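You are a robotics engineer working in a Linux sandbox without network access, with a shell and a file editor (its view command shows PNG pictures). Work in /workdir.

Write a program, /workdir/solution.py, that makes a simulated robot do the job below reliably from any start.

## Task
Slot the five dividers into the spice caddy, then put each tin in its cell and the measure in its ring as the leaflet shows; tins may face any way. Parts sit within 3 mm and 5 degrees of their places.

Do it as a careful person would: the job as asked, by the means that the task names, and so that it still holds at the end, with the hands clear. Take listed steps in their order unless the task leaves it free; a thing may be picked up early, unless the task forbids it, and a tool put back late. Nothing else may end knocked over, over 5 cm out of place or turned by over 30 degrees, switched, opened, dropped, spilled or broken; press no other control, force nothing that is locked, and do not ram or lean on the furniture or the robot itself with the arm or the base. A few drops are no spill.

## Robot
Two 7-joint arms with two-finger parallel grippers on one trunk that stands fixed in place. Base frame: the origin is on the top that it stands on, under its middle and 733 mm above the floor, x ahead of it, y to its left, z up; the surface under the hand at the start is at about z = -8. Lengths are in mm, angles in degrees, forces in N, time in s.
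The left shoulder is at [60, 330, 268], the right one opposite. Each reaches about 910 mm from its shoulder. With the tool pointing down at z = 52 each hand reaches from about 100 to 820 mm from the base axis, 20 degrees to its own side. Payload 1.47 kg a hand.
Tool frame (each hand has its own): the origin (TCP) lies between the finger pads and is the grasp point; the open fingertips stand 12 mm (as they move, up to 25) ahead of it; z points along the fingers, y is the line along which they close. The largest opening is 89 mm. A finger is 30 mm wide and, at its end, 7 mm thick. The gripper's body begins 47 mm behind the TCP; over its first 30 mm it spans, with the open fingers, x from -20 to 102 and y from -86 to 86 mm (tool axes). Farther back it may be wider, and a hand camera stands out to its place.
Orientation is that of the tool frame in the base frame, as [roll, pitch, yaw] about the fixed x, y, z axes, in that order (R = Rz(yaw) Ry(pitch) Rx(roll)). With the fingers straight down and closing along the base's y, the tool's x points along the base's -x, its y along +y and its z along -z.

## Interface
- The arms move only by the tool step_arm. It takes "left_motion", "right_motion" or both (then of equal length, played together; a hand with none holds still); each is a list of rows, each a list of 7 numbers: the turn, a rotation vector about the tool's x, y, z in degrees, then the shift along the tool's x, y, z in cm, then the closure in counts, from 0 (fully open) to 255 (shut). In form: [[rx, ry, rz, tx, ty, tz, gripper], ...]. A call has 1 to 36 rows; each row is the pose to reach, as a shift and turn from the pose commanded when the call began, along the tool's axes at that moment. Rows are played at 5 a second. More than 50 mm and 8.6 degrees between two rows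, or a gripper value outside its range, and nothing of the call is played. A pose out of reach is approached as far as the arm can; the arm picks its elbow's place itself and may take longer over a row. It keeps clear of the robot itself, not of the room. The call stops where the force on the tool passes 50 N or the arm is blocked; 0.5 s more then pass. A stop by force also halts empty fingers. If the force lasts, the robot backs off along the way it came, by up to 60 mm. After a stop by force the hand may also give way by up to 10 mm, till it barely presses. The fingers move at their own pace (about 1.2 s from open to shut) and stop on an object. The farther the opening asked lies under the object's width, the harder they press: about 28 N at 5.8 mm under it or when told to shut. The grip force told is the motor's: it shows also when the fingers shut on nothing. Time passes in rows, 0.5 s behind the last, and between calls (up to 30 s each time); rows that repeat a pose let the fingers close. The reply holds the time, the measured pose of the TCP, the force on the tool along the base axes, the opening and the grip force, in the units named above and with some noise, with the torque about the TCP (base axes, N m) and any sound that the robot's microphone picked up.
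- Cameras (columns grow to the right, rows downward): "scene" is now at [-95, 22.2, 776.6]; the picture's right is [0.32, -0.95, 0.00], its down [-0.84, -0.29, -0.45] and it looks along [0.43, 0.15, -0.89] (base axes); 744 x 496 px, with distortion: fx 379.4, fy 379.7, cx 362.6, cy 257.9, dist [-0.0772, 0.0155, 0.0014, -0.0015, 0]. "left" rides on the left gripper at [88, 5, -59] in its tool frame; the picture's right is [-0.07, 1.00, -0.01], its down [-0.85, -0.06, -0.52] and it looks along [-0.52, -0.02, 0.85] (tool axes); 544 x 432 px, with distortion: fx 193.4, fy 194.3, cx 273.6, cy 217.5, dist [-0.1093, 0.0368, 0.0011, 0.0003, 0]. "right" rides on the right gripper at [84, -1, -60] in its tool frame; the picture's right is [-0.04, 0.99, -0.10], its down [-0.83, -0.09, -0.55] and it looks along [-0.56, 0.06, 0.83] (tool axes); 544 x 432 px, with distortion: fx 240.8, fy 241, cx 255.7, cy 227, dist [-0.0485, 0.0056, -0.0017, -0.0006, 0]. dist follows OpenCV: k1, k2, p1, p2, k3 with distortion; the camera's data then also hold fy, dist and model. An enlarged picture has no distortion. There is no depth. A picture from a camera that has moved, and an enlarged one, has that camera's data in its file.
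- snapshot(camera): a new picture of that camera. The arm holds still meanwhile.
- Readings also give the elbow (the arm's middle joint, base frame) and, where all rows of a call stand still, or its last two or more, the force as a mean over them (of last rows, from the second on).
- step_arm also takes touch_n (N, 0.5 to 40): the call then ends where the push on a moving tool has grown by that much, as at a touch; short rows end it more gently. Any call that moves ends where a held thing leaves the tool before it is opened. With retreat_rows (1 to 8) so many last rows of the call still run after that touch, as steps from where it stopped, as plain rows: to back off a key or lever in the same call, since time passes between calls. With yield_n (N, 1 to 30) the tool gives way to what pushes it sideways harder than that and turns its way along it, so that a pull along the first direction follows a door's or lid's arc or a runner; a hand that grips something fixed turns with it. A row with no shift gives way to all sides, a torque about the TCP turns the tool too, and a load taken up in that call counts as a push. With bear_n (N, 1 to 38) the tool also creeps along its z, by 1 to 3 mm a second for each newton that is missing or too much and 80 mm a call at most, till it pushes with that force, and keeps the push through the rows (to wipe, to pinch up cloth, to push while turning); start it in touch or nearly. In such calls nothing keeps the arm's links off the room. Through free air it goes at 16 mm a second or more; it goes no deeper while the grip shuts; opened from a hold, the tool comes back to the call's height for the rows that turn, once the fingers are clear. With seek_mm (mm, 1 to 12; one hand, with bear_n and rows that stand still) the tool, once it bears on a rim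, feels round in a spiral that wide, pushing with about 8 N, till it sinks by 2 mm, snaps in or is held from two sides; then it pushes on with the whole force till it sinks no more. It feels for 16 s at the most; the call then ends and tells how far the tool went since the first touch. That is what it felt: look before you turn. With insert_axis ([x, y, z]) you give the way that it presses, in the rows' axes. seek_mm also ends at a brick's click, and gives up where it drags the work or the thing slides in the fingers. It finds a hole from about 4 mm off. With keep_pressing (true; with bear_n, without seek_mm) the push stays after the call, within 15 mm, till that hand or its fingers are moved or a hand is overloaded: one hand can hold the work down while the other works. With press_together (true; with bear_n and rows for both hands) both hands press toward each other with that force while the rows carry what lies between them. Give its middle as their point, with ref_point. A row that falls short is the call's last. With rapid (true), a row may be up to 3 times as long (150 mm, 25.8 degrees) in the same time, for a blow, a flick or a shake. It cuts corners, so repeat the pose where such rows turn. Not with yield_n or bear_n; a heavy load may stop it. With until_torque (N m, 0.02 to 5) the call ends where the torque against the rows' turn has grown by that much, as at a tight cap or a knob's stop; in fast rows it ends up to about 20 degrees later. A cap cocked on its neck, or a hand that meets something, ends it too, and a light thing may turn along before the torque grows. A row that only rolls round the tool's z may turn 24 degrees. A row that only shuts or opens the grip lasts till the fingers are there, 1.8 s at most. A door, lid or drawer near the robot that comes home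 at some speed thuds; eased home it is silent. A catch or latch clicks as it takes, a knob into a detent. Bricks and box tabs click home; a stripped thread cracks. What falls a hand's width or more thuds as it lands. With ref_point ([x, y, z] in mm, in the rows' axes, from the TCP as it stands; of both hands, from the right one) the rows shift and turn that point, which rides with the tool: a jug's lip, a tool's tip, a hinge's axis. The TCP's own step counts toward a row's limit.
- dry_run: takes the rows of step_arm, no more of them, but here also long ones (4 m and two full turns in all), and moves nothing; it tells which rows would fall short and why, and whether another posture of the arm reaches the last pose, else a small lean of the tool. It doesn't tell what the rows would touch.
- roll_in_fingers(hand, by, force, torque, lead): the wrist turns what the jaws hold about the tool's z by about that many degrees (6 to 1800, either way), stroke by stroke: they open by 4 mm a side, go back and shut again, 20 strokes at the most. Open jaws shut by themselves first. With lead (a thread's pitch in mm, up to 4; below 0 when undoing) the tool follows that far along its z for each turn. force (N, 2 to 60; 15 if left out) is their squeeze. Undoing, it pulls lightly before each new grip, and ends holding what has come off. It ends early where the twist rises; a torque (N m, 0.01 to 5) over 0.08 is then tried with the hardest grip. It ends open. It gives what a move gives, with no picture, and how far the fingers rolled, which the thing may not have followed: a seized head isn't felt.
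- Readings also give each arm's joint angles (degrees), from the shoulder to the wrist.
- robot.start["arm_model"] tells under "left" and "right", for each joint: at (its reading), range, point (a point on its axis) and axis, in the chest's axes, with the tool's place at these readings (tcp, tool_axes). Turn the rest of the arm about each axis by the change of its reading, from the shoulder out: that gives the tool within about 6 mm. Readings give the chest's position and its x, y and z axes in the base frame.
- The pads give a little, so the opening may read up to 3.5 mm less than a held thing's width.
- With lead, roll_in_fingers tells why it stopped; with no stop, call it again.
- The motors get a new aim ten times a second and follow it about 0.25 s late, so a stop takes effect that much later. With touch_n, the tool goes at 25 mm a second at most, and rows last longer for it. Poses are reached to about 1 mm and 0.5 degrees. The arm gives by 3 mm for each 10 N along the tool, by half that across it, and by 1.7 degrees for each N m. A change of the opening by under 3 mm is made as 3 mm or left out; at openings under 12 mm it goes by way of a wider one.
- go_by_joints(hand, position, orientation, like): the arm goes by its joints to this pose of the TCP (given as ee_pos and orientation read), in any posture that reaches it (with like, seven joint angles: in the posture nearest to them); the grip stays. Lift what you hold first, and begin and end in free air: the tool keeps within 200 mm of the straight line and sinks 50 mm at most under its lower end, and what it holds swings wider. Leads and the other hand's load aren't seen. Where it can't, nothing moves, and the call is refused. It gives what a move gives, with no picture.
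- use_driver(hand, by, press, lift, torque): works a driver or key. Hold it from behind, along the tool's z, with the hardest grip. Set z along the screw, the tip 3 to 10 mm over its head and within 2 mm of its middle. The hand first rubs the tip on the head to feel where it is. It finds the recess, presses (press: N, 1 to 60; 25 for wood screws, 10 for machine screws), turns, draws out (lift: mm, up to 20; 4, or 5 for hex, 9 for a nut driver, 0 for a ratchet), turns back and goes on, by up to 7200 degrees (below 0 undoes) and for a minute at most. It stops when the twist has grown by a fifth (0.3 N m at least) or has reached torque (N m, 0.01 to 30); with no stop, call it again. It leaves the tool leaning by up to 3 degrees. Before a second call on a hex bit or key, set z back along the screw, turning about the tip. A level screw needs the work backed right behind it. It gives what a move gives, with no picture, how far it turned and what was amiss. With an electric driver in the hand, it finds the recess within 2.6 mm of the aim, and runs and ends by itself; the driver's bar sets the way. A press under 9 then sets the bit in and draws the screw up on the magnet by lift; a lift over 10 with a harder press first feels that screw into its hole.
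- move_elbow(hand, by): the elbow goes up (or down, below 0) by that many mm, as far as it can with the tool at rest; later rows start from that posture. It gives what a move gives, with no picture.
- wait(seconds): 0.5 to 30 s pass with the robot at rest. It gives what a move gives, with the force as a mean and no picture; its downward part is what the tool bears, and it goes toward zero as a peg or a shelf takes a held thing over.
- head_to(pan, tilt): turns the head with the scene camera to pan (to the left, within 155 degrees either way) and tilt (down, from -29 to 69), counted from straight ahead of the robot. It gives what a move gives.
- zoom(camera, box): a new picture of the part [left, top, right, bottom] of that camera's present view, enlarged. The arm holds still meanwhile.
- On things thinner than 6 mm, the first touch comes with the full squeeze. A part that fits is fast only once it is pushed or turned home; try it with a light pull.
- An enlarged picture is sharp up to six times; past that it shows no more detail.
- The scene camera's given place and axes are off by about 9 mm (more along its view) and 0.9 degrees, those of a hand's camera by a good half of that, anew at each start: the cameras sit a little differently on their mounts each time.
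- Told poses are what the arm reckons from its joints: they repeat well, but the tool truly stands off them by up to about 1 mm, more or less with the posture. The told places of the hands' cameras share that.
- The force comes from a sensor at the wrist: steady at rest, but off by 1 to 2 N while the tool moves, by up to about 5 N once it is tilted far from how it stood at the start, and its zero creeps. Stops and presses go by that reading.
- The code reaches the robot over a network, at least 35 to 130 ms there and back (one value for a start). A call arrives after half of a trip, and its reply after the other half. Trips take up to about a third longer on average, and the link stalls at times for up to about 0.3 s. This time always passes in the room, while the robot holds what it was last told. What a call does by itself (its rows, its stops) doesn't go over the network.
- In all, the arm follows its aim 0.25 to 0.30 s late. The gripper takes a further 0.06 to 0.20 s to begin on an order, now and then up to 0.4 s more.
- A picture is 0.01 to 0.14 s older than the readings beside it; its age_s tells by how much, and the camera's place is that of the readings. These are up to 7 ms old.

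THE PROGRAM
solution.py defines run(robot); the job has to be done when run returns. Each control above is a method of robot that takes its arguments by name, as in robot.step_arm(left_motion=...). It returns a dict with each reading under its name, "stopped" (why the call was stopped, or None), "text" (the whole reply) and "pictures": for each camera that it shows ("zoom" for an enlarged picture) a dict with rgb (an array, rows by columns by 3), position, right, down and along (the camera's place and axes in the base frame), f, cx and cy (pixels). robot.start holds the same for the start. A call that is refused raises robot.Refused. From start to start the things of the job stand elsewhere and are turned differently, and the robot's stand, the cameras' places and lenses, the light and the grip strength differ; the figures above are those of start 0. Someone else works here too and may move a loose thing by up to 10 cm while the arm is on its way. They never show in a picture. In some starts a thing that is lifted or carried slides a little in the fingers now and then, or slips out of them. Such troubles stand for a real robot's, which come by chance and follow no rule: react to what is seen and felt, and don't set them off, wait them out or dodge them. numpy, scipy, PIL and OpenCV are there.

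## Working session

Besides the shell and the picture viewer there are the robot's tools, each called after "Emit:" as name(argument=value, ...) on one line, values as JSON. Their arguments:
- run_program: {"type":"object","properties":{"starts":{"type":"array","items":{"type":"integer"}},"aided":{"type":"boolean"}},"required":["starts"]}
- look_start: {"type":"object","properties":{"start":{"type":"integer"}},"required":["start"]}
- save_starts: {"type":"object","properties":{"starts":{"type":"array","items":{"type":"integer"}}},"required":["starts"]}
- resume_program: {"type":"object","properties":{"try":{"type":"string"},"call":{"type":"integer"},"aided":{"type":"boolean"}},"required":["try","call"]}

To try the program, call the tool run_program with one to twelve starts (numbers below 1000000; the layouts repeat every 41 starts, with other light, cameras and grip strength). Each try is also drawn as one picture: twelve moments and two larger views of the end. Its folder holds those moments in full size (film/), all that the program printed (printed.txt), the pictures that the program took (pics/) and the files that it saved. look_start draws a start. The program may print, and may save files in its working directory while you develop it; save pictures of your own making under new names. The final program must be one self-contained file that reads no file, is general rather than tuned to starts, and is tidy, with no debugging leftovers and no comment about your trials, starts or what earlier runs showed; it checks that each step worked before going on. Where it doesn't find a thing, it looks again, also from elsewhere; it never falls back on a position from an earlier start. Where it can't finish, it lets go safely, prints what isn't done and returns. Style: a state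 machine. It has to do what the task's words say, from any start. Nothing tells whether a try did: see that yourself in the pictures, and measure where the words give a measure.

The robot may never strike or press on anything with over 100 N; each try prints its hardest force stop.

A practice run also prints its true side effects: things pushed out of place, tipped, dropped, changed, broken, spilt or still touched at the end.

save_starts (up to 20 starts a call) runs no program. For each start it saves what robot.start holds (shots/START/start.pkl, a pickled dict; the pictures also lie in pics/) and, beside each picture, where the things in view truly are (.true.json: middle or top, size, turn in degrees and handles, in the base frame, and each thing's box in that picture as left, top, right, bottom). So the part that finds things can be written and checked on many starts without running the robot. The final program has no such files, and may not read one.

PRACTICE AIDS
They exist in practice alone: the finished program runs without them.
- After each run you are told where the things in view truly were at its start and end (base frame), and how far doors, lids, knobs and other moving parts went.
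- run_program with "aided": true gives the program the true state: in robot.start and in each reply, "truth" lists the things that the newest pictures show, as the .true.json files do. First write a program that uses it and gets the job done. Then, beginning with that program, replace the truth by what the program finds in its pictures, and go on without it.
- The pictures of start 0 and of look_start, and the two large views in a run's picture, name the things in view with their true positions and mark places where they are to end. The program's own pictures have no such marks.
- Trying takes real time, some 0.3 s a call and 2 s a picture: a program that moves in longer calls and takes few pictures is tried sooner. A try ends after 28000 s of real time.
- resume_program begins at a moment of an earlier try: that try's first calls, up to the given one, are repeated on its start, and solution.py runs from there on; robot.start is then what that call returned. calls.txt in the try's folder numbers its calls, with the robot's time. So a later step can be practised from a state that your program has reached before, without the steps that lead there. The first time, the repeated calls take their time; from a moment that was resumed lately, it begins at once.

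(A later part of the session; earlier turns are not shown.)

```bash
cd /workdir && wc -l src/*.py && cat src/70_looking.py src/80_job.py
```

```text
   134 src/10_geometry.py
   118 src/20_view.py
   464 src/25_things.py
   364 src/30_arm.py
   252 src/40_finding.py
   305 src/50_room.py
   198 src/60_planning.py
   175 src/70_looking.py
   419 src/80_job.py
  2429 total
# ---------------------------------------------------------------- keeping track of things

MOUNT_SPREAD = 5, 5, 5, 0.6, 0.6, 0.6
WOOD = np.array([200.0, 165.0, 100.0])
SCAN_REACH = 370.0
KINDS = LongDivider, ShortDivider, Tin, Measure
SEARCHES = ((Tin, standing_guesses, 0), (Measure, standing_guesses, 0), (Divider, upright_guesses, 3),
            (Tin, leaning_guesses, 0), (Tin, lying_guesses, 0), (Measure, lying_guesses, 0),
            (Divider, upright_guesses, Caddy.HEIGHT - Caddy.DEPTH), (Divider, upright_guesses, Caddy.HEIGHT - 3),
            (LongDivider, flat_guesses, 0), (ShortDivider, flat_guesses, 0))


def plausible(room, part):
    """Whether a part can rest where it seems to, and is not a picture or a piece of the caddy."""
    caddy, (x, y, _) = room.caddy, room.leaflet.local(part.middle)
    if abs(x) > WORK_HALF + 130 or y > (0 if abs(x) < Leaflet.HALF else SHELF_EDGE):
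        return False
    if not -7 < part.foot[2] - room.table < 45:
        return False
    if apart(room.nearest_arm(part.middle).kinematics.shoulder, part.middle) < 75:
        return False
    if isinstance(part, Divider):
        in_wall = caddy.covers(part.middle, 3) and not caddy.covers(part.middle, -14)
        return part.lies or not in_wall or part.foot[2] > caddy.place[2] - 6
    if apart(part.place, caddy.world(Caddy.RING)) < 20 and part.place[2] < caddy.place[2] + 3:
        return False
    return not 30 < part.lean < 60 or caddy.covers(part.middle, 20)


def feel_floor(room, arm):
    """The height of the empty caddy's floor as the shut fingers feel it, or None if it is out of their reach."""
    floor, boxes = room.caddy.world(-Caddy.DEPTH * UP), hand_boxes(0)
    outward = arm.outward(floor)
    poses = np.array([make_pose(floor - back * heading(outward), outward + twist, tilt)
                      for tilt, twist, back in itertools.product((0, 12, -12, 24), (0, 60, -60), (0, 50, -50))])
    poses[:, 2] += floor[2] - lowest(poses, boxes)
    poses = poses[room.usable(arm, poses, boxes) & (clearance(poses, boxes, room.caddy.surface()) > 10)]
    arm.grip(0)
    if not len(poses) or not room.travel_to_any(arm, hover(room, poses, boxes)):
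        return None
    above = arm.aim
    lead = above[2] - lowest(above, boxes)
    touched = arm.feel_down(floor[2] + lead, 6)
    log("floor", arm.pose, touched and touched - lead - floor[2], arm.force)  #dbg
    arm.move(above)
    return None if touched is None or touched > floor[2] + lead + 6 else touched - lead


def places_to_search(room):
    """Groups of points on the work top: first both sides of the caddy, then next to parts of which some are lacking."""
    def around(*offsets):
        return [room.caddy.place + room.leaflet.axes @ [x, y, 0] for x, y in offsets]

    yield sorted(around((-340, -10), (340, -10)), key=lambda place: -place[1])
    fellows = [part.middle for kind in filter(room.lacks, KINDS) for part in room.loose(kind)] or [room.caddy.place]
    others = around((-340, 170), (340, 170), (-360, -240), (360, -240), (0, -90), (-650, 0), (650, 0))
    yield from ([place] for place in sorted(others, key=lambda place: apart(place, np.mean(fellows, 0))))


def scan(room, middle, turn):
    """Looks at the work top round a point from three sides, and takes stock there."""
    arm, ground = room.nearest_arm(middle), at_height(middle, room.table)
    points = Patch(ground + 40 * UP, 260, 40).points
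    arm.grip(WIDEST)
    views = [room.watch(arm, ground + 380 * UP + 130 * heading(arm.outward(middle) + turn + side), points)
             for side in (-120, 0, 120)]
    return take_stock(room, list(filter(None, views)), ground) if any(views) else []


def look_closely(room, arm, part, sides):
    """Enlarged pictures of a part, from above it and that far to its side."""
    arm.grip(WIDEST)
    sideways = heading(90 + (part.yaw if isinstance(part, Divider) else arm.outward(part.middle)))
    views = [room.watch(arm, part.middle + 200 * UP + side * sideways, part.surroundings(), 4) for side in sides]
    return list(filter(None, views))


def is_new(room, part):
    return plausible(room, part) and not any(part.overlaps(other) for other in room.parts + room.seated())


def take_stock(room, views, ground):
    """Replaces what is known of the parts round a point. Returns the fits that the pictures leave in doubt."""
    def in_sight(part):
        points = (part.core()[:, None] + 20 * spokes(8)).reshape(-1, 3)
        counts = np.sum([view.sample(points)[1] for view in views], 0)
        return counts.all() and counts.mean() > min(1.5, len(views) - 0.5) and apart(part.middle, ground) < SCAN_REACH

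    gone = [part for part in room.parts if in_sight(part) and not room.confirm(part, views)]
    room.parts, doubts = room.without(gone).parts, [(part, 0.6) for part in gone]
    for kind, guess, rise in SEARCHES:
        guesses = guess(kind, views, ground + rise * UP, SCAN_REACH, room.caddy) if room.lacks(kind) else []
        for ways in itertools.islice((ways for ways in guesses if is_new(room, ways[0])), 40):
            part, share = max((room.locate(way, views) for way in likeliest(ways, views)), key=lambda fit: fit[1])
            if share > 0.5: log("   found", part.name, part.middle, part.lean, share, is_new(room, part))  #dbg
            if share > 0.72 and in_sight(part) and not room.astray(part) and is_new(room, part):
                room.parts.append(part)
            else:
                doubts.append((part, share))
    log("scanned", ground, len(views), [len(room.loose(kind)) for kind in KINDS])  #dbg
    return doubts


def settle(room, doubts):
    """Takes a closer look at the best of the doubtful fits, as long as parts of their kind are lacking."""
    doubts = (part for part, share in sorted(doubts, key=lambda fit: -fit[1])
              if share > 0.45 and room.lacks(type(part)) and is_new(room, part))
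    for doubt in itertools.islice(doubts, 6):
        part, share = room.locate(doubt, look_closely(room, room.nearest_arm(doubt.middle), doubt, (-60, 60)))
        log("   second look", part.name, part.middle, part.lean, share, is_new(room, part))  #dbg
        if share > 0.68 and is_new(room, part):
            room.parts.append(part)


def fit_caddy(room, view, hiding, guess=None):
    """Fits the caddy to a picture in which some things hide parts of it. Returns whether it fits."""
    view = view.without(hiding + room.seated(Cylinder))
    caddy, share = (guess or room.caddy).fitted([view], [8, 8, 1, 0, 0, 3], (8, 4, 2, 1.5))
    log("   caddy", room.caddy.local(caddy.place), wrap(caddy.yaw - room.caddy.yaw), share, caddy.sides_borne_out(view))  #dbg
    if share > 0.55 and min(caddy.sides_borne_out(view)) >= 8:
        room.move_caddy(caddy)
    return room.caddy is caddy


def examine(room, arm, seat, yaw):
    """The tin or the measure that stands in a seat, as seen from right above it, or None."""
    for turn, least in ((0, 0.7), (70, 0.65), (-70, 0.55)):
        room.overlook(arm, seat.part(room.caddy).place, yaw + turn, 200)
        if not fit_caddy(room, room.look(arm, room.caddy.corners(25)), [seat.part(room.caddy)]):
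            raise Trouble("the caddy is not where it was")
        placed = seat.part(room.caddy)
        view = arm.look(placed.surroundings())
        seen, share = room.locate(placed, [view])
        log("   CHECK", seat.name, (seen.place - placed.place) @ room.caddy.axes, seen.lean, share, arm.drift)  #dbg
        if share > least and abs(seen.place - placed.place)[2] < 8:
            seen.colour = seen.lid_colour(view) if isinstance(seen, Tin) else None
            return seen
    return None


def read_lid(room, tin, arms):
    """The colour of a tin's lid from a close look, or None if no such look can be had."""
    views = []
    for rise, arm in itertools.product((125, 220), arms):
        arm.grip(WIDEST)
        view = room.watch(arm, tin.place + rise * UP, tin.surroundings(8), 4)
        colour = tin.lid_colour(view) if view else None
        if colour is not None:
            views.append(view)
            log("   lid", tin.middle, colour, room.locate(tin, views)[1])  #dbg
            if room.confirm(tin, views):
                return colour
    if views:
        room.parts.remove(tin)
        raise Trouble("a tin is not where it was")
    return None


def relocate_caddy(room, arm):
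    """Looks for the caddy from high above, as it may have been moved."""
    former = room.caddy
    for turn in (0, 60, -60):
        room.overlook(arm, former.place, arm.outward(former.place) + turn, 330)
        hiding = [arm.carried()] if arm.load else []
        view = room.look(arm, former.corners(110))
        if fit_caddy(room, view, hiding):
            return
        guess = find_caddy([view.without(hiding)], former.place, 320, former.scale)
        guess.axes = turn_by(UP * (former.yaw + wrap(guess.yaw - former.yaw, 180)))
        log("   caddy sought", guess.place, guess.yaw)  #dbg
        if fit_caddy(room, view, hiding, guess):
            return
    raise Trouble("the caddy is not to be found")


# ---------------------------------------------------------------- the state machine

PATIENCE, DETOURS = 5, 10


class Job:
    """Each state is a method that does one step, checks it and returns the next state."""

    def __init__(self, robot):
        self.robot, self.room = robot, Room(robot)
        self.transfer = None
        self.clues = []
        self.setbacks = self.detours = self.inspections = 0

    def run(self):
        state = self.stand_ready
        while state:
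            state = _enter(self, state)  #dbg
            try:
                state = state()
            except (Trouble, ValueError, self.robot.Refused) as trouble:
                if isinstance(trouble, ValueError): log(_tb.format_exc()); print("VALUE ERROR")  #dbg
                log("TROUBLE", trouble)  #dbg
                state = self.after_setback(trouble)
        left = [seat.name for seat in self.room.empty_seats()] if self.room.seats else ["everything"]
        print("Not done: " + ", ".join(left) if left else "The caddy is complete.")

    def after_setback(self, trouble):
        self.setbacks += 1
        if self.setbacks == PATIENCE + 1:
            print(f"Giving up: {trouble}.")
        return self.recover if self.setbacks <= PATIENCE + 3 else None

    def stand_ready(self):
        for arm in self.room.arms:
            arm.follow([at_height(arm.aim, SURVEY_HEIGHT)])
            pose = self.room.parking_pose(arm)
            if not arm.swing(pose, arm.kinematics.solve([pose])[0][0]):
                arm.move(pose)
            self.room.stay(arm)
        return self.find_work

    def find_work(self):
        room, views = self.room, []
        for places in (((510, 330), (570, 60), (360, -30)), ((700, 250), (450, -150), (400, 650))):
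            for arm in room.arms:
                arm.grip(WIDEST)
                for x, y in places:
                    place = np.array([x, y * np.sign(arm.kinematics.shoulder[1]), SURVEY_HEIGHT + 70])
                    if room.travel_to_any(arm, [arm.camera_pose(place, arm.outward(place) / 2, 22)]):
                        views.append(room.look(arm))
            middle = np.array([480.0, 0, 0])
            caddy = find_caddy(views, at_height(middle, find_table(views, middle) + 20), (450, 600))
            caddy, share = caddy.fitted(views, [20, 20, 0, 0, 0, 5, 4], (16, 10, 6))
            log("caddy", caddy.place, caddy.yaw, caddy.scale, share)  #dbg
            leaflet = find_leaflet(views, caddy, caddy.place[2] - Caddy.HEIGHT)
            if share > 0.2 and leaflet:
                room.caddy = caddy
                room.leaflet, _ = leaflet.fitted(list(filter(leaflet.faces, views)), [20, 20, 5, 0, 0, 5], (16, 10, 6))
                return self.calibrate
        raise Trouble("the caddy or its leaflet is not to be seen")

    def calibrate(self):
        """Measures the caddy from all round and feels its floor, which also tells how each camera sits."""
        room = self.room
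        for arm in room.arms[::-1]:
            caddy, views = room.caddy, []
            outward = arm.outward(caddy.place)
            arm.grip(WIDEST)
            for twist, tilt, height in ((-115, 25, 200), (-60, 0, 190), (0, 35, 330), (0, 5, 180),
                                        (60, 35, 220), (115, 5, 200)):
                yaw = outward + twist
                place = caddy.place + height * UP + 3 * (30 - tilt) * heading(yaw)
                ways = sorted(itertools.product((0, 50, 100, 170, -60, -120), (0, 40, 80, 140, 200)), key=norm)
                if room.travel_to_any(arm, [arm.camera_pose(place - back * heading(outward) + rise * UP, yaw, tilt)
                                            for back, rise in ways]):
                    views.append(room.look(arm, caddy.corners(15)))
            for side in (110, -110):
                views.append(room.watch(arm, caddy.place + 330 * UP + 230 * heading(outward + side), caddy.corners(15)))
            views = list(filter(None, views))
            caddy, share = caddy.fitted(views, [20, 20, 20, 0, 0, 5, 6, *MOUNT_SPREAD], (16, 10, 5, 2.5, 1.5))
            log("rough", arm.side, len(views), caddy.place, caddy.yaw, caddy.scale * 100, share, views[0].mount)  #dbg
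            if len(views) < 4 or share < 0.85:
                raise Trouble("the caddy could not be measured")
            room.caddy = caddy = with_ring_placed(caddy, views)
            floor = feel_floor(room, arm)
            if floor is not None:
                caddy = caddy.put(at_height(caddy.place, floor + Caddy.DEPTH * caddy.scale), caddy.axes)
                room.caddy, share = caddy.fitted(views, [5, 5, 0, 0, 0, 1, 2, *MOUNT_SPREAD], (4, 2.5, 1.5))
            log("calibrated", arm.side, len(views), room.caddy.place, room.caddy.yaw, room.caddy.scale * 100, share, views[0].mount)  #dbg
            wood = Patch(caddy.world(-Caddy.DEPTH * UP), 40, 10).points
            arm.mount = views[0].mount
            arm.tint = np.median([view.sample(wood)[0] for view in views], (0, 1, 2)) / WOOD
            log("tint", arm.tint)  #dbg
        return self.read_leaflet

    def read_leaflet(self):
        room = self.room
        panel = room.leaflet.sheet((135, 50), (85, 65), 10)
        for offset, arm in itertools.product(([0, -190, 230], [-90, -260, 180], [60, -220, 330]), room.arms):
            arm.grip(WIDEST)
            view = room.watch(arm, panel.middle + room.leaflet.axes @ offset, panel.points, 4)
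            colours = read_plan(view, room.leaflet) if view else None
            if colours is not None:
                room.seats, self.setbacks = list_seats(colours), 0
                return self.search
        raise Trouble("the leaflet can't be read")
< truncated lines 294-321 >
...fer is None or self.detours > DETOURS:
            raise Trouble(f"no part can be brought to the place of {seats[0].name}")
        log("PLAN", transfer.part.name, getattr(transfer.goal, "name", "spot"), transfer.arm.side, transfer.cost, transfer.final, transfer.pick, transfer.place)  #dbg
        self.transfer = transfer
        return self.approach

    def approach(self):
        """Takes a close look at the part, to see that it is still there and just how it stands."""
        room, arm, expected = self.room, self.transfer.arm, self.transfer.part
        views = look_closely(room, arm, expected, [0]) if isinstance(expected, Divider) or expected.lean > 4 else []
        if room.slotted(expected):
            relocate_caddy(room, arm)
        arm.grip(self.transfer.hold.opening)
        if not room.travel_to_any(arm, [hover(room, self.transfer.pick, arm.boxes(), rise) for rise in (70, 20)], SNUG - 1):
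            raise Trouble(f"the hand can't get above the {expected.name}")
        views.append(room.look(arm, expected.surroundings()))
        part, share = (room.slotted(expected), 1.0) if room.slotted(expected) else room.locate(expected, views)
        log("   close", expected.local(part.place), part.lean, share)  #dbg
        if share < 0.55 or apart(part.middle, expected.middle) > 10:
            room.parts.remove(expected)
            raise Trouble(f"the {part.name} is not where it was")
        for neighbour in room.without([expected]).loose(Divider):
            if apart(neighbour.middle, part.middle) < 60:
                room.confirm(neighbour, views)
        room.parts[room.parts.index(expected)] = part
        if isinstance(self.transfer.goal, Transfer):
            transfer = plan_handover(room, part, [arm])
        else:
            transfer = plan_transfer(room, part, {self.transfer.goal: 0}, [arm], final=self.transfer.final)
        if transfer is None:
            self.detours += 1
            return self.choose
        self.transfer = transfer
        return self.grasp

    def grasp(self):
        room, (_, arm, part, hold, pick, *_) = self.room, self.transfer
        above = hover(room, pick, loaded_boxes(hold.opening, hold))
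        if np.abs(arm.unwound(above) - arm.aim)[3:].max() > 20:
            room.travel(arm, above)
        near = pick + (above - pick) * min(1, 30 / (above - pick)[2])
        room.failed_grips.append(pick)
        arm.move(near)
        arm.follow([pick], 5, touch_n=TOUCH)
        if norm(arm.pose - pick) > (4 if part.lies else 2.5):
            raise Trouble(f"the fingers met something on their way round the {part.name}")
        if arm.stopped and part.lies:
            arm.move(shifted(arm.pose, UP))
        arm.grip(0)
        log("   grip", arm.opening, part.WIDTH * part.scale, arm.pose - pick, arm.force)  #dbg
        if not arm.has(hold):
            arm.grip(hold.opening)
            raise Trouble(f"the fingers missed the {part.name}")
        arm.load, room.failed_grips = hold, []
        room.parts.remove(part)
        room.lifted.append(part)
        arm.move(near, pace=12)
        arm.move(above)
        return self.carry

    def hand_over(self):
        """Holds a divider out to the other hand, which takes it by its faces. The hand that is left empty withdraws."""
        room, giver, onward = self.room, self.transfer.arm, self.transfer.goal
        taker = onward.arm
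        room.travel(giver, self.transfer.place)
        room.stay(giver)
        taker.grip(RECEIVING)
        with suppress(Trouble):
            room.travel(taker, drawn_back(onward.pick, STAND_OFF))
            taker.look()  #dbg
            if taker.follow([onward.pick], 5, touch_n=TOUCH):
                taker.grip(0)
        log("   handover", taker.opening, giver.opening, taker.force, giver.force, taker.pose - onward.pick)  #dbg
        if taker.has(onward.hold):
            self.transfer, taker.load, giver.load = onward, onward.hold, None
        keeper, empty = self.transfer.arm, room.other(self.transfer.arm)
        empty.grip(RECEIVING + 8)
        empty.follow([drawn_back(empty.aim, STAND_OFF)], 15)
        taker.look()  #dbg
        room.stay(keeper)
        with suppress(Trouble):
            room.park(empty)
        room.working = keeper
        if keeper is giver:
            raise Trouble(f"the {taker.side} hand did not get hold of the {onward.part.name}")
        return self.carry

    def carry(self):
        """Takes the part over the caddy, and looks how it sits in the fingers and where the caddy stands."""
        if isinstance(self.transfer.goal, Transfer):
            return self.hand_over
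        room, arm, part, place = self.room, self.transfer.arm, self.transfer.part, self.aim_at_goal()
        if isinstance(part, Cylinder):
            room.overlook(arm, place[:3], place[3], 200)
            view = room.look(arm, arm.carried().surroundings(12))
            before = arm.carried()  #dbg
            carried, share = arm.carried().located_in_hand(view)
            log("   in hand", before.local(carried.place), Rotation.from_matrix(before.axes.T @ carried.axes).as_rotvec(degrees=True), share, arm.opening, arm.force)  #dbg
            if share > 0.4:
                arm.note_load(carried)
        elif not room.travel_to_any(arm, [hover(room, shifted(place, ahead * heading(place[3])), arm.boxes())
                                          for ahead in (-12, 0)], TIGHT):
            raise Trouble(f"the {part.name} can't be taken over its place")
        if not arm.has(arm.load):
            raise Trouble(f"the {part.name} has slipped out of the fingers")
        seating = isinstance(self.transfer.goal, Seat)
        if seating and not fit_caddy(room, room.look(arm), [arm.carried()]):
            relocate_caddy(room, arm)
        room.travel(arm, hover(room, self.aim_at_goal(), arm.boxes()))
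        return self.slot_in if seating and isinstance(part, Divider) else self.lower

    def aim_at_goal(self):
        """Works out anew where the tool has to stand for the held part to be in its place."""
        room, arm = self.room, self.transfer.arm
        placed = self.transfer.goal.part(room.caddy)
        _, place = best_grip(room, arm, placed, arm.load, room.low_things(placed.place), TIGHT)
        if place is None:
            raise Trouble(f"the {placed.name} can't be set down as it is held")
        self.transfer = self.transfer._replace(place=shifted(place, -turn_by(place[3] * UP) @ arm.drift))
        return self.transfer.place

    def slot_in(self):
        """Dips the divider's near end into its slot, slides it up to the wall and lets the far end in."""
        arm = self.transfer.arm
        seated = self.transfer.goal.part(self.room.caddy).spun_like(arm.carried())

        def pose(ahead, aside, near, far):
            """With the divider's lower corners that far from their places, and that high over the rim."""
            pitch = (far - near) / (2 * seated.HALF * seated.scale)
            rise = Caddy.DEPTH * seated.scale + (near + far) / 2
            ahead, aside = np.array([ahead, aside]) + getattr(self, "bias", 0)  #dbg
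            change = np.array([ahead + seated.HEIGHT * pitch, aside, rise, 0, np.degrees(pitch), 0, 0])
            return seated.nudged(change).tool_poses(arm.load, [0])[0]

        def dips(ahead, aside, depth):
            arm.follow([pose(ahead, aside, -depth, 16 - depth)], 2, touch_n=PUSH)
            log("   dip", ahead, aside, depth, not arm.stopped, (arm.force @ axes_of(arm.pose)).round(1), arm.moment @ axes_of(arm.pose))  #dbg
            return not arm.caught()

        arm.move(pose(-2, 0, 14, 30))
        arm.tare()
        for ahead, aside in ((-2, 0), (0.5, 0), (-4.5, 0), (-2, 1.5), (-2, -1.5)):
            arm.move(pose(ahead, aside, 5, 21), pace=4)
            if dips(ahead, aside, 3) and dips(ahead, aside, 6):
                for further in (2.5, 4, 5.5, 7):
                    arm.follow([pose(ahead + further, aside, -6, 8)], 1.5, touch_n=PUSH)
                    log("   slide", further, not arm.stopped, (arm.force @ axes_of(arm.pose)).round(1), arm.moment @ axes_of(arm.pose))  #dbg
                    if arm.force @ seated.axes[:, 0] < -0.7:
                        arm.follow([pose(ahead + further, aside, -6, -6)], 1, touch_n=PUSH)
                        return self.set_down
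                break
            arm.move(shifted(arm.aim, 8 * UP), pace=4)
        raise Trouble(f"the {seated.name} did not find its slot")

    def lower(self):
        arm, place = self.transfer.arm, self.transfer.place
        arm.move(shifted(place, (Caddy.DEPTH + 8) * UP))
        arm.tare()
        arm.follow([shifted(place, (12 if isinstance(arm.load, Divider) else 3) * UP)], 3, touch_n=TOUCH)
        return self.set_down

    def set_down(self):
        _, arm, part, _, _, goal, place, _ = self.transfer
        seating = isinstance(goal, Seat)
        if isinstance(part, Divider) or isinstance(part, Measure) and seating:
            stands = arm.work_down(place[2], SLIDE if seating else CLIP_PLAY)
        else:
            stands = arm.ease_down(place[2])
        if not stands or not arm.has(arm.load):
            raise Trouble(f"the {part.name} did not go down into its place")
        log("   down", arm.pose - place)  #dbg
        arm.let_go()
        return self.press if seating and isinstance(part, Divider) else self.check

    def press(self):
        """Presses the divider home with shut fingers, which also tells how high it stands."""
        room, arm, place = self.room, self.transfer.arm, self.transfer.place
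        placed = self.transfer.goal.part(room.caddy)
        height = place[2] + placed.place[2] - lowest(place, hand_boxes(0))
        arm.move(at_height(arm.aim, height + 10), pace=12)
        arm.grip(0)
        touched = arm.feel_down(height, 6)
        log("   pressed", touched and touched - height, arm.force)  #dbg
        arm.move(hover(room, arm.aim, arm.boxes()))
        arm.look()  #dbg
        if touched is None:
            raise Trouble(f"the {placed.name} is not to be felt in its place")
        return self.note(placed.put(placed.place + (touched - height) * UP, placed.axes), abs(touched - height) < 2.5)

    def check(self):
        """Looks how the part stands in its seat. What it is off by goes to correct the arm's aim."""
        room, (_, arm, part, _, _, goal, place, final) = self.room, self.transfer
        arm.move(hover(room, arm.aim, arm.boxes()), pace=20)
        if not final:
            return self.note(goal.part(room.caddy), False)
        seen = examine(room, arm, goal, place[3])
        if seen is None:
            raise Trouble(f"the {part.name} is not to be seen in its place")
        miss = at_height(seen.place - goal.part(room.caddy).place, 0)
        if norm(miss) < 4 and isinstance(seen, Tin):
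            arm.drift = np.clip(arm.drift + 0.5 * miss @ turn_by(place[3] * UP), -2.5, 2.5)
        return self.note(seen, norm(miss) < seen.TOLERANCE - 0.2 * max(3 - self.detours, 0))

    def inspect(self):
        """Looks once more whether the tins and the measure stand true, and each tin in its own cell."""
        room, arm, tins = self.room, self.room.nearest_arm(self.room.caddy.place), []
        arm.grip(WIDEST)
        for seat in (seat for seat in room.seats if issubclass(seat.kind, Cylinder)):
            seen = examine(room, arm, seat, arm.outward(room.caddy.place))
            if seen is None or apart(seen.place, seat.part(room.caddy).place) > seen.TOLERANCE:
                room.reopen(seat, seen)
            elif seen.colour is not None:
                tins.append((seat, seen))
        for i, j in match_colours([tin for _, tin in tins], [seat for seat, _ in tins]):
            if i != j:
                room.reopen(*tins[i])
        self.inspections += 1
        return self.identify if room.empty_seats() else self.finish

    def note(self, placed, exact):
        """Counts the seat as filled, or the part as one that is still to be moved."""
        if exact and self.transfer.final:
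            self.transfer.goal.filled = True
            self.setbacks = self.detours = 0
        else:
            self.room.parts.append(self.transfer.part.put(placed.place, placed.axes))
            self.detours += 1
        return self.identify

    def recover(self):
        """Draws the hand up. Unless the job is given up, it then finds the caddy again."""
        room, former = self.room, self.room.caddy
        arm = max(room.arms, key=lambda other: (bool(other.load), other is room.working))
        self.clues = [arm.pose[:3]]
        arm.look()  #dbg
        arm.follow([hover(room, arm.aim, arm.boxes(), 0)], 15)
        if arm.load and not arm.has(arm.load):
            arm.load = None
        if self.setbacks > PATIENCE:
            return self.put_back if arm.load and self.setbacks == PATIENCE + 1 else self.finish
        if not room.seats:
            return self.find_work
        relocate_caddy(room, arm)
        if arm.load:
            again = apart(former.place, room.caddy.place) > 8 or isinstance(arm.load, Cylinder) and self.setbacks % 2
            return self.carry if again else self.put_back
        return self.search

    def put_back(self):
        """Stands the part where it was taken from, or else in a free place."""
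        room, arm = self.room, self.transfer.arm
        ends = [goal.part(room.caddy) for goal in room.free_places(self.transfer.part)]
        for placed in ends + [self.transfer.part]:
            _, pose = best_grip(room, arm, placed, arm.load, room.low_things(placed.place), TIGHT)
            if pose is not None and room.get_to(arm, hover(room, pose, arm.boxes())):
                arm.tare()
                if isinstance(placed, Cylinder) or placed.lies:
                    arm.feel_down(pose[2] + 3, 12, PUSH)
                else:
                    arm.follow([shifted(pose, 18 * UP)], 5, touch_n=TOUCH)
                    if not arm.work_down(pose[2], CLIP_PLAY) and self.setbacks <= PATIENCE:
                        raise Trouble(f"the {placed.name} does not go back into its clips")
                log("   put back", arm.pose - pose, bool(arm.stopped))  #dbg
                arm.let_go()
                arm.move(hover(room, arm.aim, arm.boxes()), pace=15)
                return self.note(placed, False) if self.setbacks <= PATIENCE else self.finish
        raise Trouble(f"there is no place to put the {arm.load.name} down")

    def finish(self):
        """Takes the hands clear. What found no other place is first lowered till it rests on something."""
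        room = self.room
        for arm in room.arms:
            if arm.load:
                arm.tare()
                arm.feel_down(arm.aim[2] + room.table - lowest(arm.aim, arm.boxes()), 8)
                arm.let_go()
                arm.move(hover(room, arm.aim, arm.boxes()), pace=15)
        if room.working:
            room.park(room.working)


def run(robot):
    Job(robot).run()
```

```bash
cd /workdir && sed -n 112,150p src/80_job.py && cat src/50_room.py
```

```text
        for turn in (0, 60):
            for places in itertools.chain([self.clues], places_to_search(room)):
                settle(room, [doubt for place in places for doubt in scan(room, place, turn + 40 * self.setbacks)])
                if not any(map(room.lacks, KINDS)):
                    return self.identify
        return self.identify

    def identify(self):
        """Takes a close look at the lid of each standing tin that has not had one."""
        room = self.room
        tins = [tin for tin in room.unidentified() if not tin.lies]
        arm = room.nearest_arm(np.mean([tin.place for tin in tins] or [room.caddy.place], 0))
        while tins:
            tin = min(tins, key=lambda other: apart(other.place, arm.pose))
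            tins.remove(tin)
            tin.colour = read_lid(room, tin, [arm, room.other(arm)])
        return self.choose

    def choose(self):
        seats = self.room.empty_seats()
        if not seats:
            return self.inspect if self.inspections < 3 else self.finish
        transfer = next(filter(None, plans(self.room)), None)
        if transfer is None or self.detours > DETOURS:
            raise Trouble(f"no part can be brought to the place of {seats[0].name}")
        log("PLAN", transfer.part.name, getattr(transfer.goal, "name", "spot"), transfer.arm.side, transfer.cost, transfer.final, transfer.pick, transfer.place)  #dbg
        self.transfer = transfer
        return self.approach

    def approach(self):
        """Takes a close look at the part, to see that it is still there and just how it stands."""
        room, arm, expected = self.room, self.transfer.arm, self.transfer.part
        views = look_closely(room, arm, expected, [0]) if isinstance(expected, Divider) or expected.lean > 4 else []
        if room.slotted(expected):
            relocate_caddy(room, arm)
        arm.grip(self.transfer.hold.opening)
        if not room.travel_to_any(arm, [hover(room, self.transfer.pick, arm.boxes(), rise) for rise in (70, 20)], SNUG - 1):
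            raise Trouble(f"the hand can't get above the {expected.name}")
        views.append(room.look(arm, expected.surroundings()))
# ---------------------------------------------------------------- moving about the room

CARRY_HEIGHT = 85.0
SURVEY_HEIGHT = 380.0
WORK_HALF, SHELF_EDGE = 520.0, 160.0
AMPLE, SNUG, TIGHT = 22.0, 6.0, 1.0


def column(foot, radius, height):
    return (at_height(foot, 0) + radius * spokes(36) + np.arange(0, height, 12)[:, None, None] * UP).reshape(-1, 3)


def capsule(a, b, radius, count=4):
    return (np.linspace(a, b, count)[:, None] + radius * unit(box_surface((-3, -3, -3), (3, 3, 3), 1))).reshape(-1, 3)


def hand_surface(boxes):
    return np.concatenate([box_surface(low, high, 15) for low, high in boxes])


class Room:
    """What stands where, and how an arm gets about in it. One arm works while the other is parked."""

    def __init__(self, robot):
        self.arms = [Arm(robot, side) for side in ("left", "right")]
        self.working = None
        self.caddy = self.leaflet = None
        self.parts, self.seats, self.lifted, self.failed_grips = [], [], [], []
        feet = [at_height(arm.kinematics.shoulder, 0) for arm in self.arms]
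        self.stand = [column(foot, 64, 340) for foot in feet]
        if "head pan, tilt" in robot.start:
            self.stand += [column([-20, 0, 0], 60, 30), column([-20, 0, 0], 40, 600)]
        self.opposite = {arm: np.zeros((0, 3)) for arm in self.arms}

    def other(self, arm):
        return self.arms[1 - self.arms.index(arm)]

    def stay(self, arm):
        """Leaves an arm where it is, as a thing that the other one has to keep clear of."""
        places, axes, _, _ = arm.kinematics.forward(arm.joints[None])
        shoulder, elbow, hinge = places[0, 1], places[0, 3], axes[0, 1]
        middles, radii = arm.kinematics.balls(arm.joints[None])
        self.opposite[self.other(arm)] = np.concatenate(
            [capsule(shoulder - 40 * hinge, shoulder + 60 * hinge, 85), capsule(shoulder, elbow, 65),
             arm.pose[:3] + hand_surface(arm.boxes()) @ axes_of(arm.pose).T]
            + [capsule(middle, middle, radius, 1) for middle, radius in zip(middles[0], radii)])
        self.working = None

    @property
    def table(self):
        return self.caddy.place[2] - Caddy.HEIGHT * self.caddy.scale

    def tall_things(self):
        """Points on the robot's stand, on the leaflet, and on and over the shelf that runs behind it."""
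        if self.leaflet is None:
            return np.concatenate(self.stand)
        edge = box_surface((-900, SHELF_EDGE, 110), (900, SHELF_EDGE + 20, 190), 20)
        top = Patch(np.array([0, SHELF_EDGE + 220, 230]), (1000, 200), 25, heading(0), heading(90) + UP / 5).points
        return np.concatenate(self.stand + [self.leaflet.surface(), self.leaflet.world(np.vstack([edge, *top]))])

    def move_caddy(self, caddy):
        """Notes a new place for the caddy and for the loose parts in it."""
        for part in self.parts:
            if self.caddy.covers(part.middle):
                part.place = caddy.world(self.caddy.local(part.place))
                part.axes = caddy.axes @ self.caddy.axes.T @ part.axes
        self.caddy = caddy

    def seated(self, kind=Part):
        return [seat.part(self.caddy) for seat in self.seats if seat.filled and issubclass(seat.kind, kind)]

    def reopen(self, seat, part):
        """Counts a seat as empty again, and the part in it, if there is one, as loose."""
        seat.filled = False
        self.parts += [part] if part else []

    def low_things(self, near):
        """Points on the caddy and on the parts round a place."""
        parts = [part for part in self.parts + self.seated() if apart(part.place, near) < 300]
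        return np.concatenate([thing.surface() for thing in [self.caddy] + parts])

    def locate(self, part, views):
        """Fits a part where it is thought to be.

        A divider stands out against its tray, but elsewhere it is easily mistaken, so that its fit counts for less.
        A cylinder in a cell shows only above the rim, and is likely to lean if its top is far off the middle.
        """
        part, trust = copy.copy(part), 1.0
        part.hidden_below = -np.inf
        if isinstance(part, Divider):
            part.tone, trust = (None, 0.88) if self.astray(part) else (warm_lightness, 1.0)
        elif self.caddy.covers(part.middle) and not part.lies:
            part.hidden_below = self.caddy.place[2] + 6
            off = min(at_height(part.place - self.caddy.world(Caddy.CELLS), 0), key=norm)
            if part.lean == 0 and norm(off) > 8:
                part.axes = turn_by(1.5 * np.cross(UP, off))
        part, share = part.located(views) if views else (part, 0.0)
        return part, trust * share

    def astray(self, part):
        """Whether a part has fallen over, or is a divider that stands on other wood."""
        raised = self.caddy.covers(part.middle) or part.foot[2] > self.table + 15
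        return part.lies or isinstance(part, Divider) and raised

    def slotted(self, part):
        """A loose divider as the slots in which it stands align it, or None if it stands in none."""
        for seat in self.empty_seats(type(part)) if isinstance(part, Divider) and not part.lies else []:
            seated = seat.part(self.caddy)
            if np.abs(seated.local(part.core())[:, 1]).max() < 5 and part.foot[2] < self.caddy.place[2] - 5:
                return seated.put(at_height(seated.place, part.place[2]), seated.axes)
        return None

    def confirm(self, part, views):
        """Whether the pictures show a loose part about where it was. A good fit is noted as its place."""
        seen, share = self.locate(part, views)
        there = share > 0.55 and apart(seen.middle, part.middle) < 5
        if there and share > 0.75:
            part.place, part.axes = seen.place, seen.axes
        return there

    def without(self, parts):
        """The room as it would be with these loose parts taken away."""
        other = copy.copy(self)
        other.parts = [part for part in self.parts if part not in parts]
        return other

    def loose(self, kind):
        return [part for part in self.parts if isinstance(part, kind)]

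    def empty_seats(self, kind=Part):
        return [seat for seat in self.seats if not seat.filled and issubclass(seat.kind, kind)]

    def lacks(self, kind):
        return len(self.loose(kind)) < len(self.empty_seats(kind))

    def parts_for(self, seat):
        if seat.colour is None:
            return self.loose(seat.kind)
        tins, seats = [tin for tin in self.loose(Tin) if tin.colour is not None], self.empty_seats(Tin)
        return [tins[i] for i, j in match_colours(tins, seats) if seats[j] is seat]

    def unidentified(self):
        return [tin for tin in self.loose(Tin) if tin.colour is None]

    def rests_level(self, part):
        """Whether the part stands or lies on a level spot outside the caddy."""
        return abs(wrap(part.lean, 90)) < 4 and part.foot[2] < self.table + 10 and not self.caddy.covers(part.foot, 45)

    def free_places(self, part, yaws=()):
        """Where the part could stand, or lie toward these yaws, for a while.

        A divider can also stand aslant on top of the caddy. A tin's own seat isn't offered.
        """
        goals = [Spot(placed) for other in filter(self.rests_level, [part] + self.lifted[::-1])
                 for placed in part.instead_of(other, yaws)]
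        if isinstance(part, Divider):
            top = self.caddy.world(part.HEIGHT * UP)
            goals += [Spot(part.put(top, self.caddy.axes @ turn_by(yaw * UP))) for yaw in (52, -52)]
        elif not yaws:
            goals += [seat for seat in self.empty_seats(type(part))
                      if seat.colour is None or part not in self.parts_for(seat)]
        room = self.without([part] if part.lies else [])
        return [goal for goal in goals if not room.in_the_way(goal.part(self.caddy))]

    def in_the_way(self, placed):
        """The loose parts that take up some of a placed part's room."""
        return [part for part in self.parts if part.gap_to(placed) < 4]

    def leeway(self, arm, joints, boxes):
        """For each posture, how far the arm stays from the tall things."""
        points = np.r_[self.tall_things(), self.opposite[arm]]
        middles, radii = arm.kinematics.balls(joints)
        gaps = cKDTree(points).query(middles)[0]
        if self.caddy:
            gaps = np.minimum(gaps, middles[..., 2] - self.table - 50)
        return np.minimum(clearance(arm.kinematics.poses(joints), boxes, points), (gaps - radii).min(1))

    def headroom(self, poses, boxes):
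        """How far each pose stays above the height at which things are carried. That is greater beside the work."""
        if self.leaflet is None:
            return lowest(poses, boxes) - (SURVEY_HEIGHT - 80)
        beside = np.clip(np.abs(self.leaflet.local(np.asarray(poses)[..., :3])[..., 0]) - WORK_HALF, 0, 100)
        return lowest(poses, boxes) - (self.table + CARRY_HEIGHT + beside)

    def routes(self, arm, goal):
        """Lists of poses that lead to the goal, from the plainest to the most roundabout."""
        start, goal = arm.aim, arm.unwound(goal)
        yield [goal]
        for rise in (15, 50, 110, 190):
            up, over = (at_height(end, max(start[2], goal[2]) + rise) for end in (start, goal))
            middle = (up + over) / 2
            yield from ([*stops, goal] for stops in ([middle], [up], [over], [up, over], [up, middle, over]))
        chance = np.random.default_rng(0)
        for spread, count in itertools.product(np.linspace(10, 200, 150), (1, 2, 3)):
            stray = chance.normal(size=(count, 6)) * [1, 1, 1, 0.3, 0.2, 0] * spread
            yield [*(np.linspace(start, goal, count + 2)[1:-1] + at_height(stray, np.abs(stray[:, 2]))), goal]

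    def travel(self, arm, goal):
        if not self.get_to(arm, goal):
            raise Trouble(f"the {arm.side} arm has no clear way to where it is needed")

    def get_to(self, arm, goal):
        """Takes the arm to a pose above the work, by the first route that is clear. Returns whether there was one."""
        if self.working not in (None, arm):
            self.park(self.working)
        self.working = arm
        if norm(arm.unwound(goal) - arm.aim) < 0.5:
            return True
        boxes = arm.boxes()
        ends = np.r_[[arm.joints], arm.kinematics.solve([goal])[0]]
        tightest = self.leeway(arm, ends, boxes).min() - 2
        dip = min(self.headroom(arm.kinematics.poses(ends), boxes).min(), 0) - 6
        for gap, route in itertools.product((18, 8), self.routes(arm, goal)):
            if arm.barred(route).any():
                continue
            postures, reached = arm.kinematics.solve(route)
            swept = subdivide(arm.joints, postures, 2, 10)
            if (reached.all() and self.headroom(arm.kinematics.poses(swept), boxes).min() > dip
                    and self.leeway(arm, swept, boxes).min() > min(gap, tightest)):
                if len(route) > 1: log("  route", gap, np.array(route).round().tolist())  #dbg
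                for pose, joints in zip(route, postures):
                    if not arm.sweep(pose, joints):
                        arm.bar(pose)
                        return self.get_to(arm, goal)
                return True
        log("  NO ROUTE", arm.aim, goal)  #dbg
        arm.bar(goal)
        return False

    def parking_pose(self, arm):
        shoulder = arm.kinematics.shoulder
        yaw = np.sign(shoulder[1]) * 45
        return make_pose(at_height(shoulder + 380 * heading(yaw), SURVEY_HEIGHT), yaw, 10)

    def park(self, arm):
        self.working = arm
        if not any(self.get_to(arm, shifted(self.parking_pose(arm), rise * UP)) for rise in (0, 25, -25, 50)):
            raise Trouble(f"the {arm.side} arm can't be parked")
        self.stay(arm)

    def usable(self, arm, poses, boxes, gap=AMPLE):
        """Which of the poses the arm can take with that much leeway, and with some play in its joints."""
        joints, good = arm.kinematics.solve(poses)
        good &= (arm.kinematics.spare(joints) > min(gap, SNUG) * 2 / 3) & ~arm.barred(poses)
        if good.any():
            good[good] = self.leeway(arm, joints[good], boxes) > gap
        return good

    def clear(self, arm, poses, boxes, gap=AMPLE):
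        """Which of the poses are usable and lie above the work."""
        return self.usable(arm, poses, boxes, gap) & (self.headroom(poses, boxes) > 0)

    def travel_to_any(self, arm, poses, gap=AMPLE):
        """Goes to the first of the poses that is clear. Returns whether there was one."""
        poses = np.asarray(poses).reshape(-1, 6)
        clear = self.clear(arm, poses, arm.boxes(), gap) if len(poses) else []
        return any(self.get_to(arm, pose) for pose in poses[clear][:8])

    def watch(self, arm, place, points, concern=1.0):
        """A picture of the points from about that place, or None if the camera can't be got there.

        concern tells how much it matters that none of them is hidden.
        """
        inward = -heading(arm.outward(place))
        ways = np.array(list(itertools.product((0, 90, -90), (0, 90), range(-120, 121, 30), (5, 25, 45))))
        poses = np.array([arm.camera_pose(place + back * inward + rise * UP, arm.outward(place) + twist, tilt)
                          for back, rise, twist, tilt in ways])
        hidden = np.array([1 - view.sample(points)[1].mean() for view in arm.previews(poses)])
        turns = np.abs(arm.unwound(poses) - arm.aim)[:, 3:].sum(1)
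        costs = concern * hidden + np.abs(ways) @ [1 / 300, 1 / 300, 1 / 1000, 0] + turns / 1000
        return self.look(arm, points) if self.travel_to_any(arm, poses[np.argsort(costs)]) else None

    def overlook(self, arm, point, yaw, height):
        """Takes the arm's camera over a point of the caddy, with about that yaw, so that it sees it and the rim."""
        def merit(view):
            rim = min(16, *self.caddy.sides_in_sight(view.without(self.seated(Cylinder))))
            return 15 * rim + (0 if arm.load else 400 * view.sample(point + 35 * spokes(8))[1].mean())

        inner = np.array([Caddy.HALF_X - 35, Caddy.HALF_Y - 35, 0])
        place = self.caddy.world(np.clip(self.caddy.local(point), -inner, inner)) + height * UP
        inward = -heading(arm.outward(place))
        ways = np.array(list(itertools.product((0, 40, -40, 90, -90, 150, 220), (0, 50, 110, 180),
                                               (0, 30, -30, 70, -70, 120, -120), (0, -15, 15, 30))))
        poses = np.array([arm.camera_pose(place + back * inward + rise * UP, yaw + turn, 20 + tilt)
                          for back, rise, turn, tilt in ways])
        clear, costs = self.clear(arm, poses, arm.boxes()), np.abs(ways) @ [1, 1, 1, 1.5]
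        best = [i for i in np.argsort(costs) if clear[i]][:60]
        costs[best] -= [merit(view) for view in arm.previews(poses[best])]
        if not self.travel_to_any(arm, poses[best][np.argsort(costs[best])]):
            raise Trouble(f"the {arm.side} hand can't get a view of the caddy")

    def look(self, arm, points=None):
        """A picture in which whatever the robot's stand covers is masked."""
        arm.rest()
        view = arm.look(points)
        for post in self.stand[:2]:
            for rings in np.array_split(post, 7):
                if np.min((rings - view.place) @ view.axes[:, 2]) > 20:
                    view.hide(rings - (rings - rings.mean(0)) * [0.25, 0.25, -0.4])
        return view

    def nearest_arm(self, point):
        return min(self.arms, key=lambda arm: apart(arm.kinematics.shoulder, point))
```

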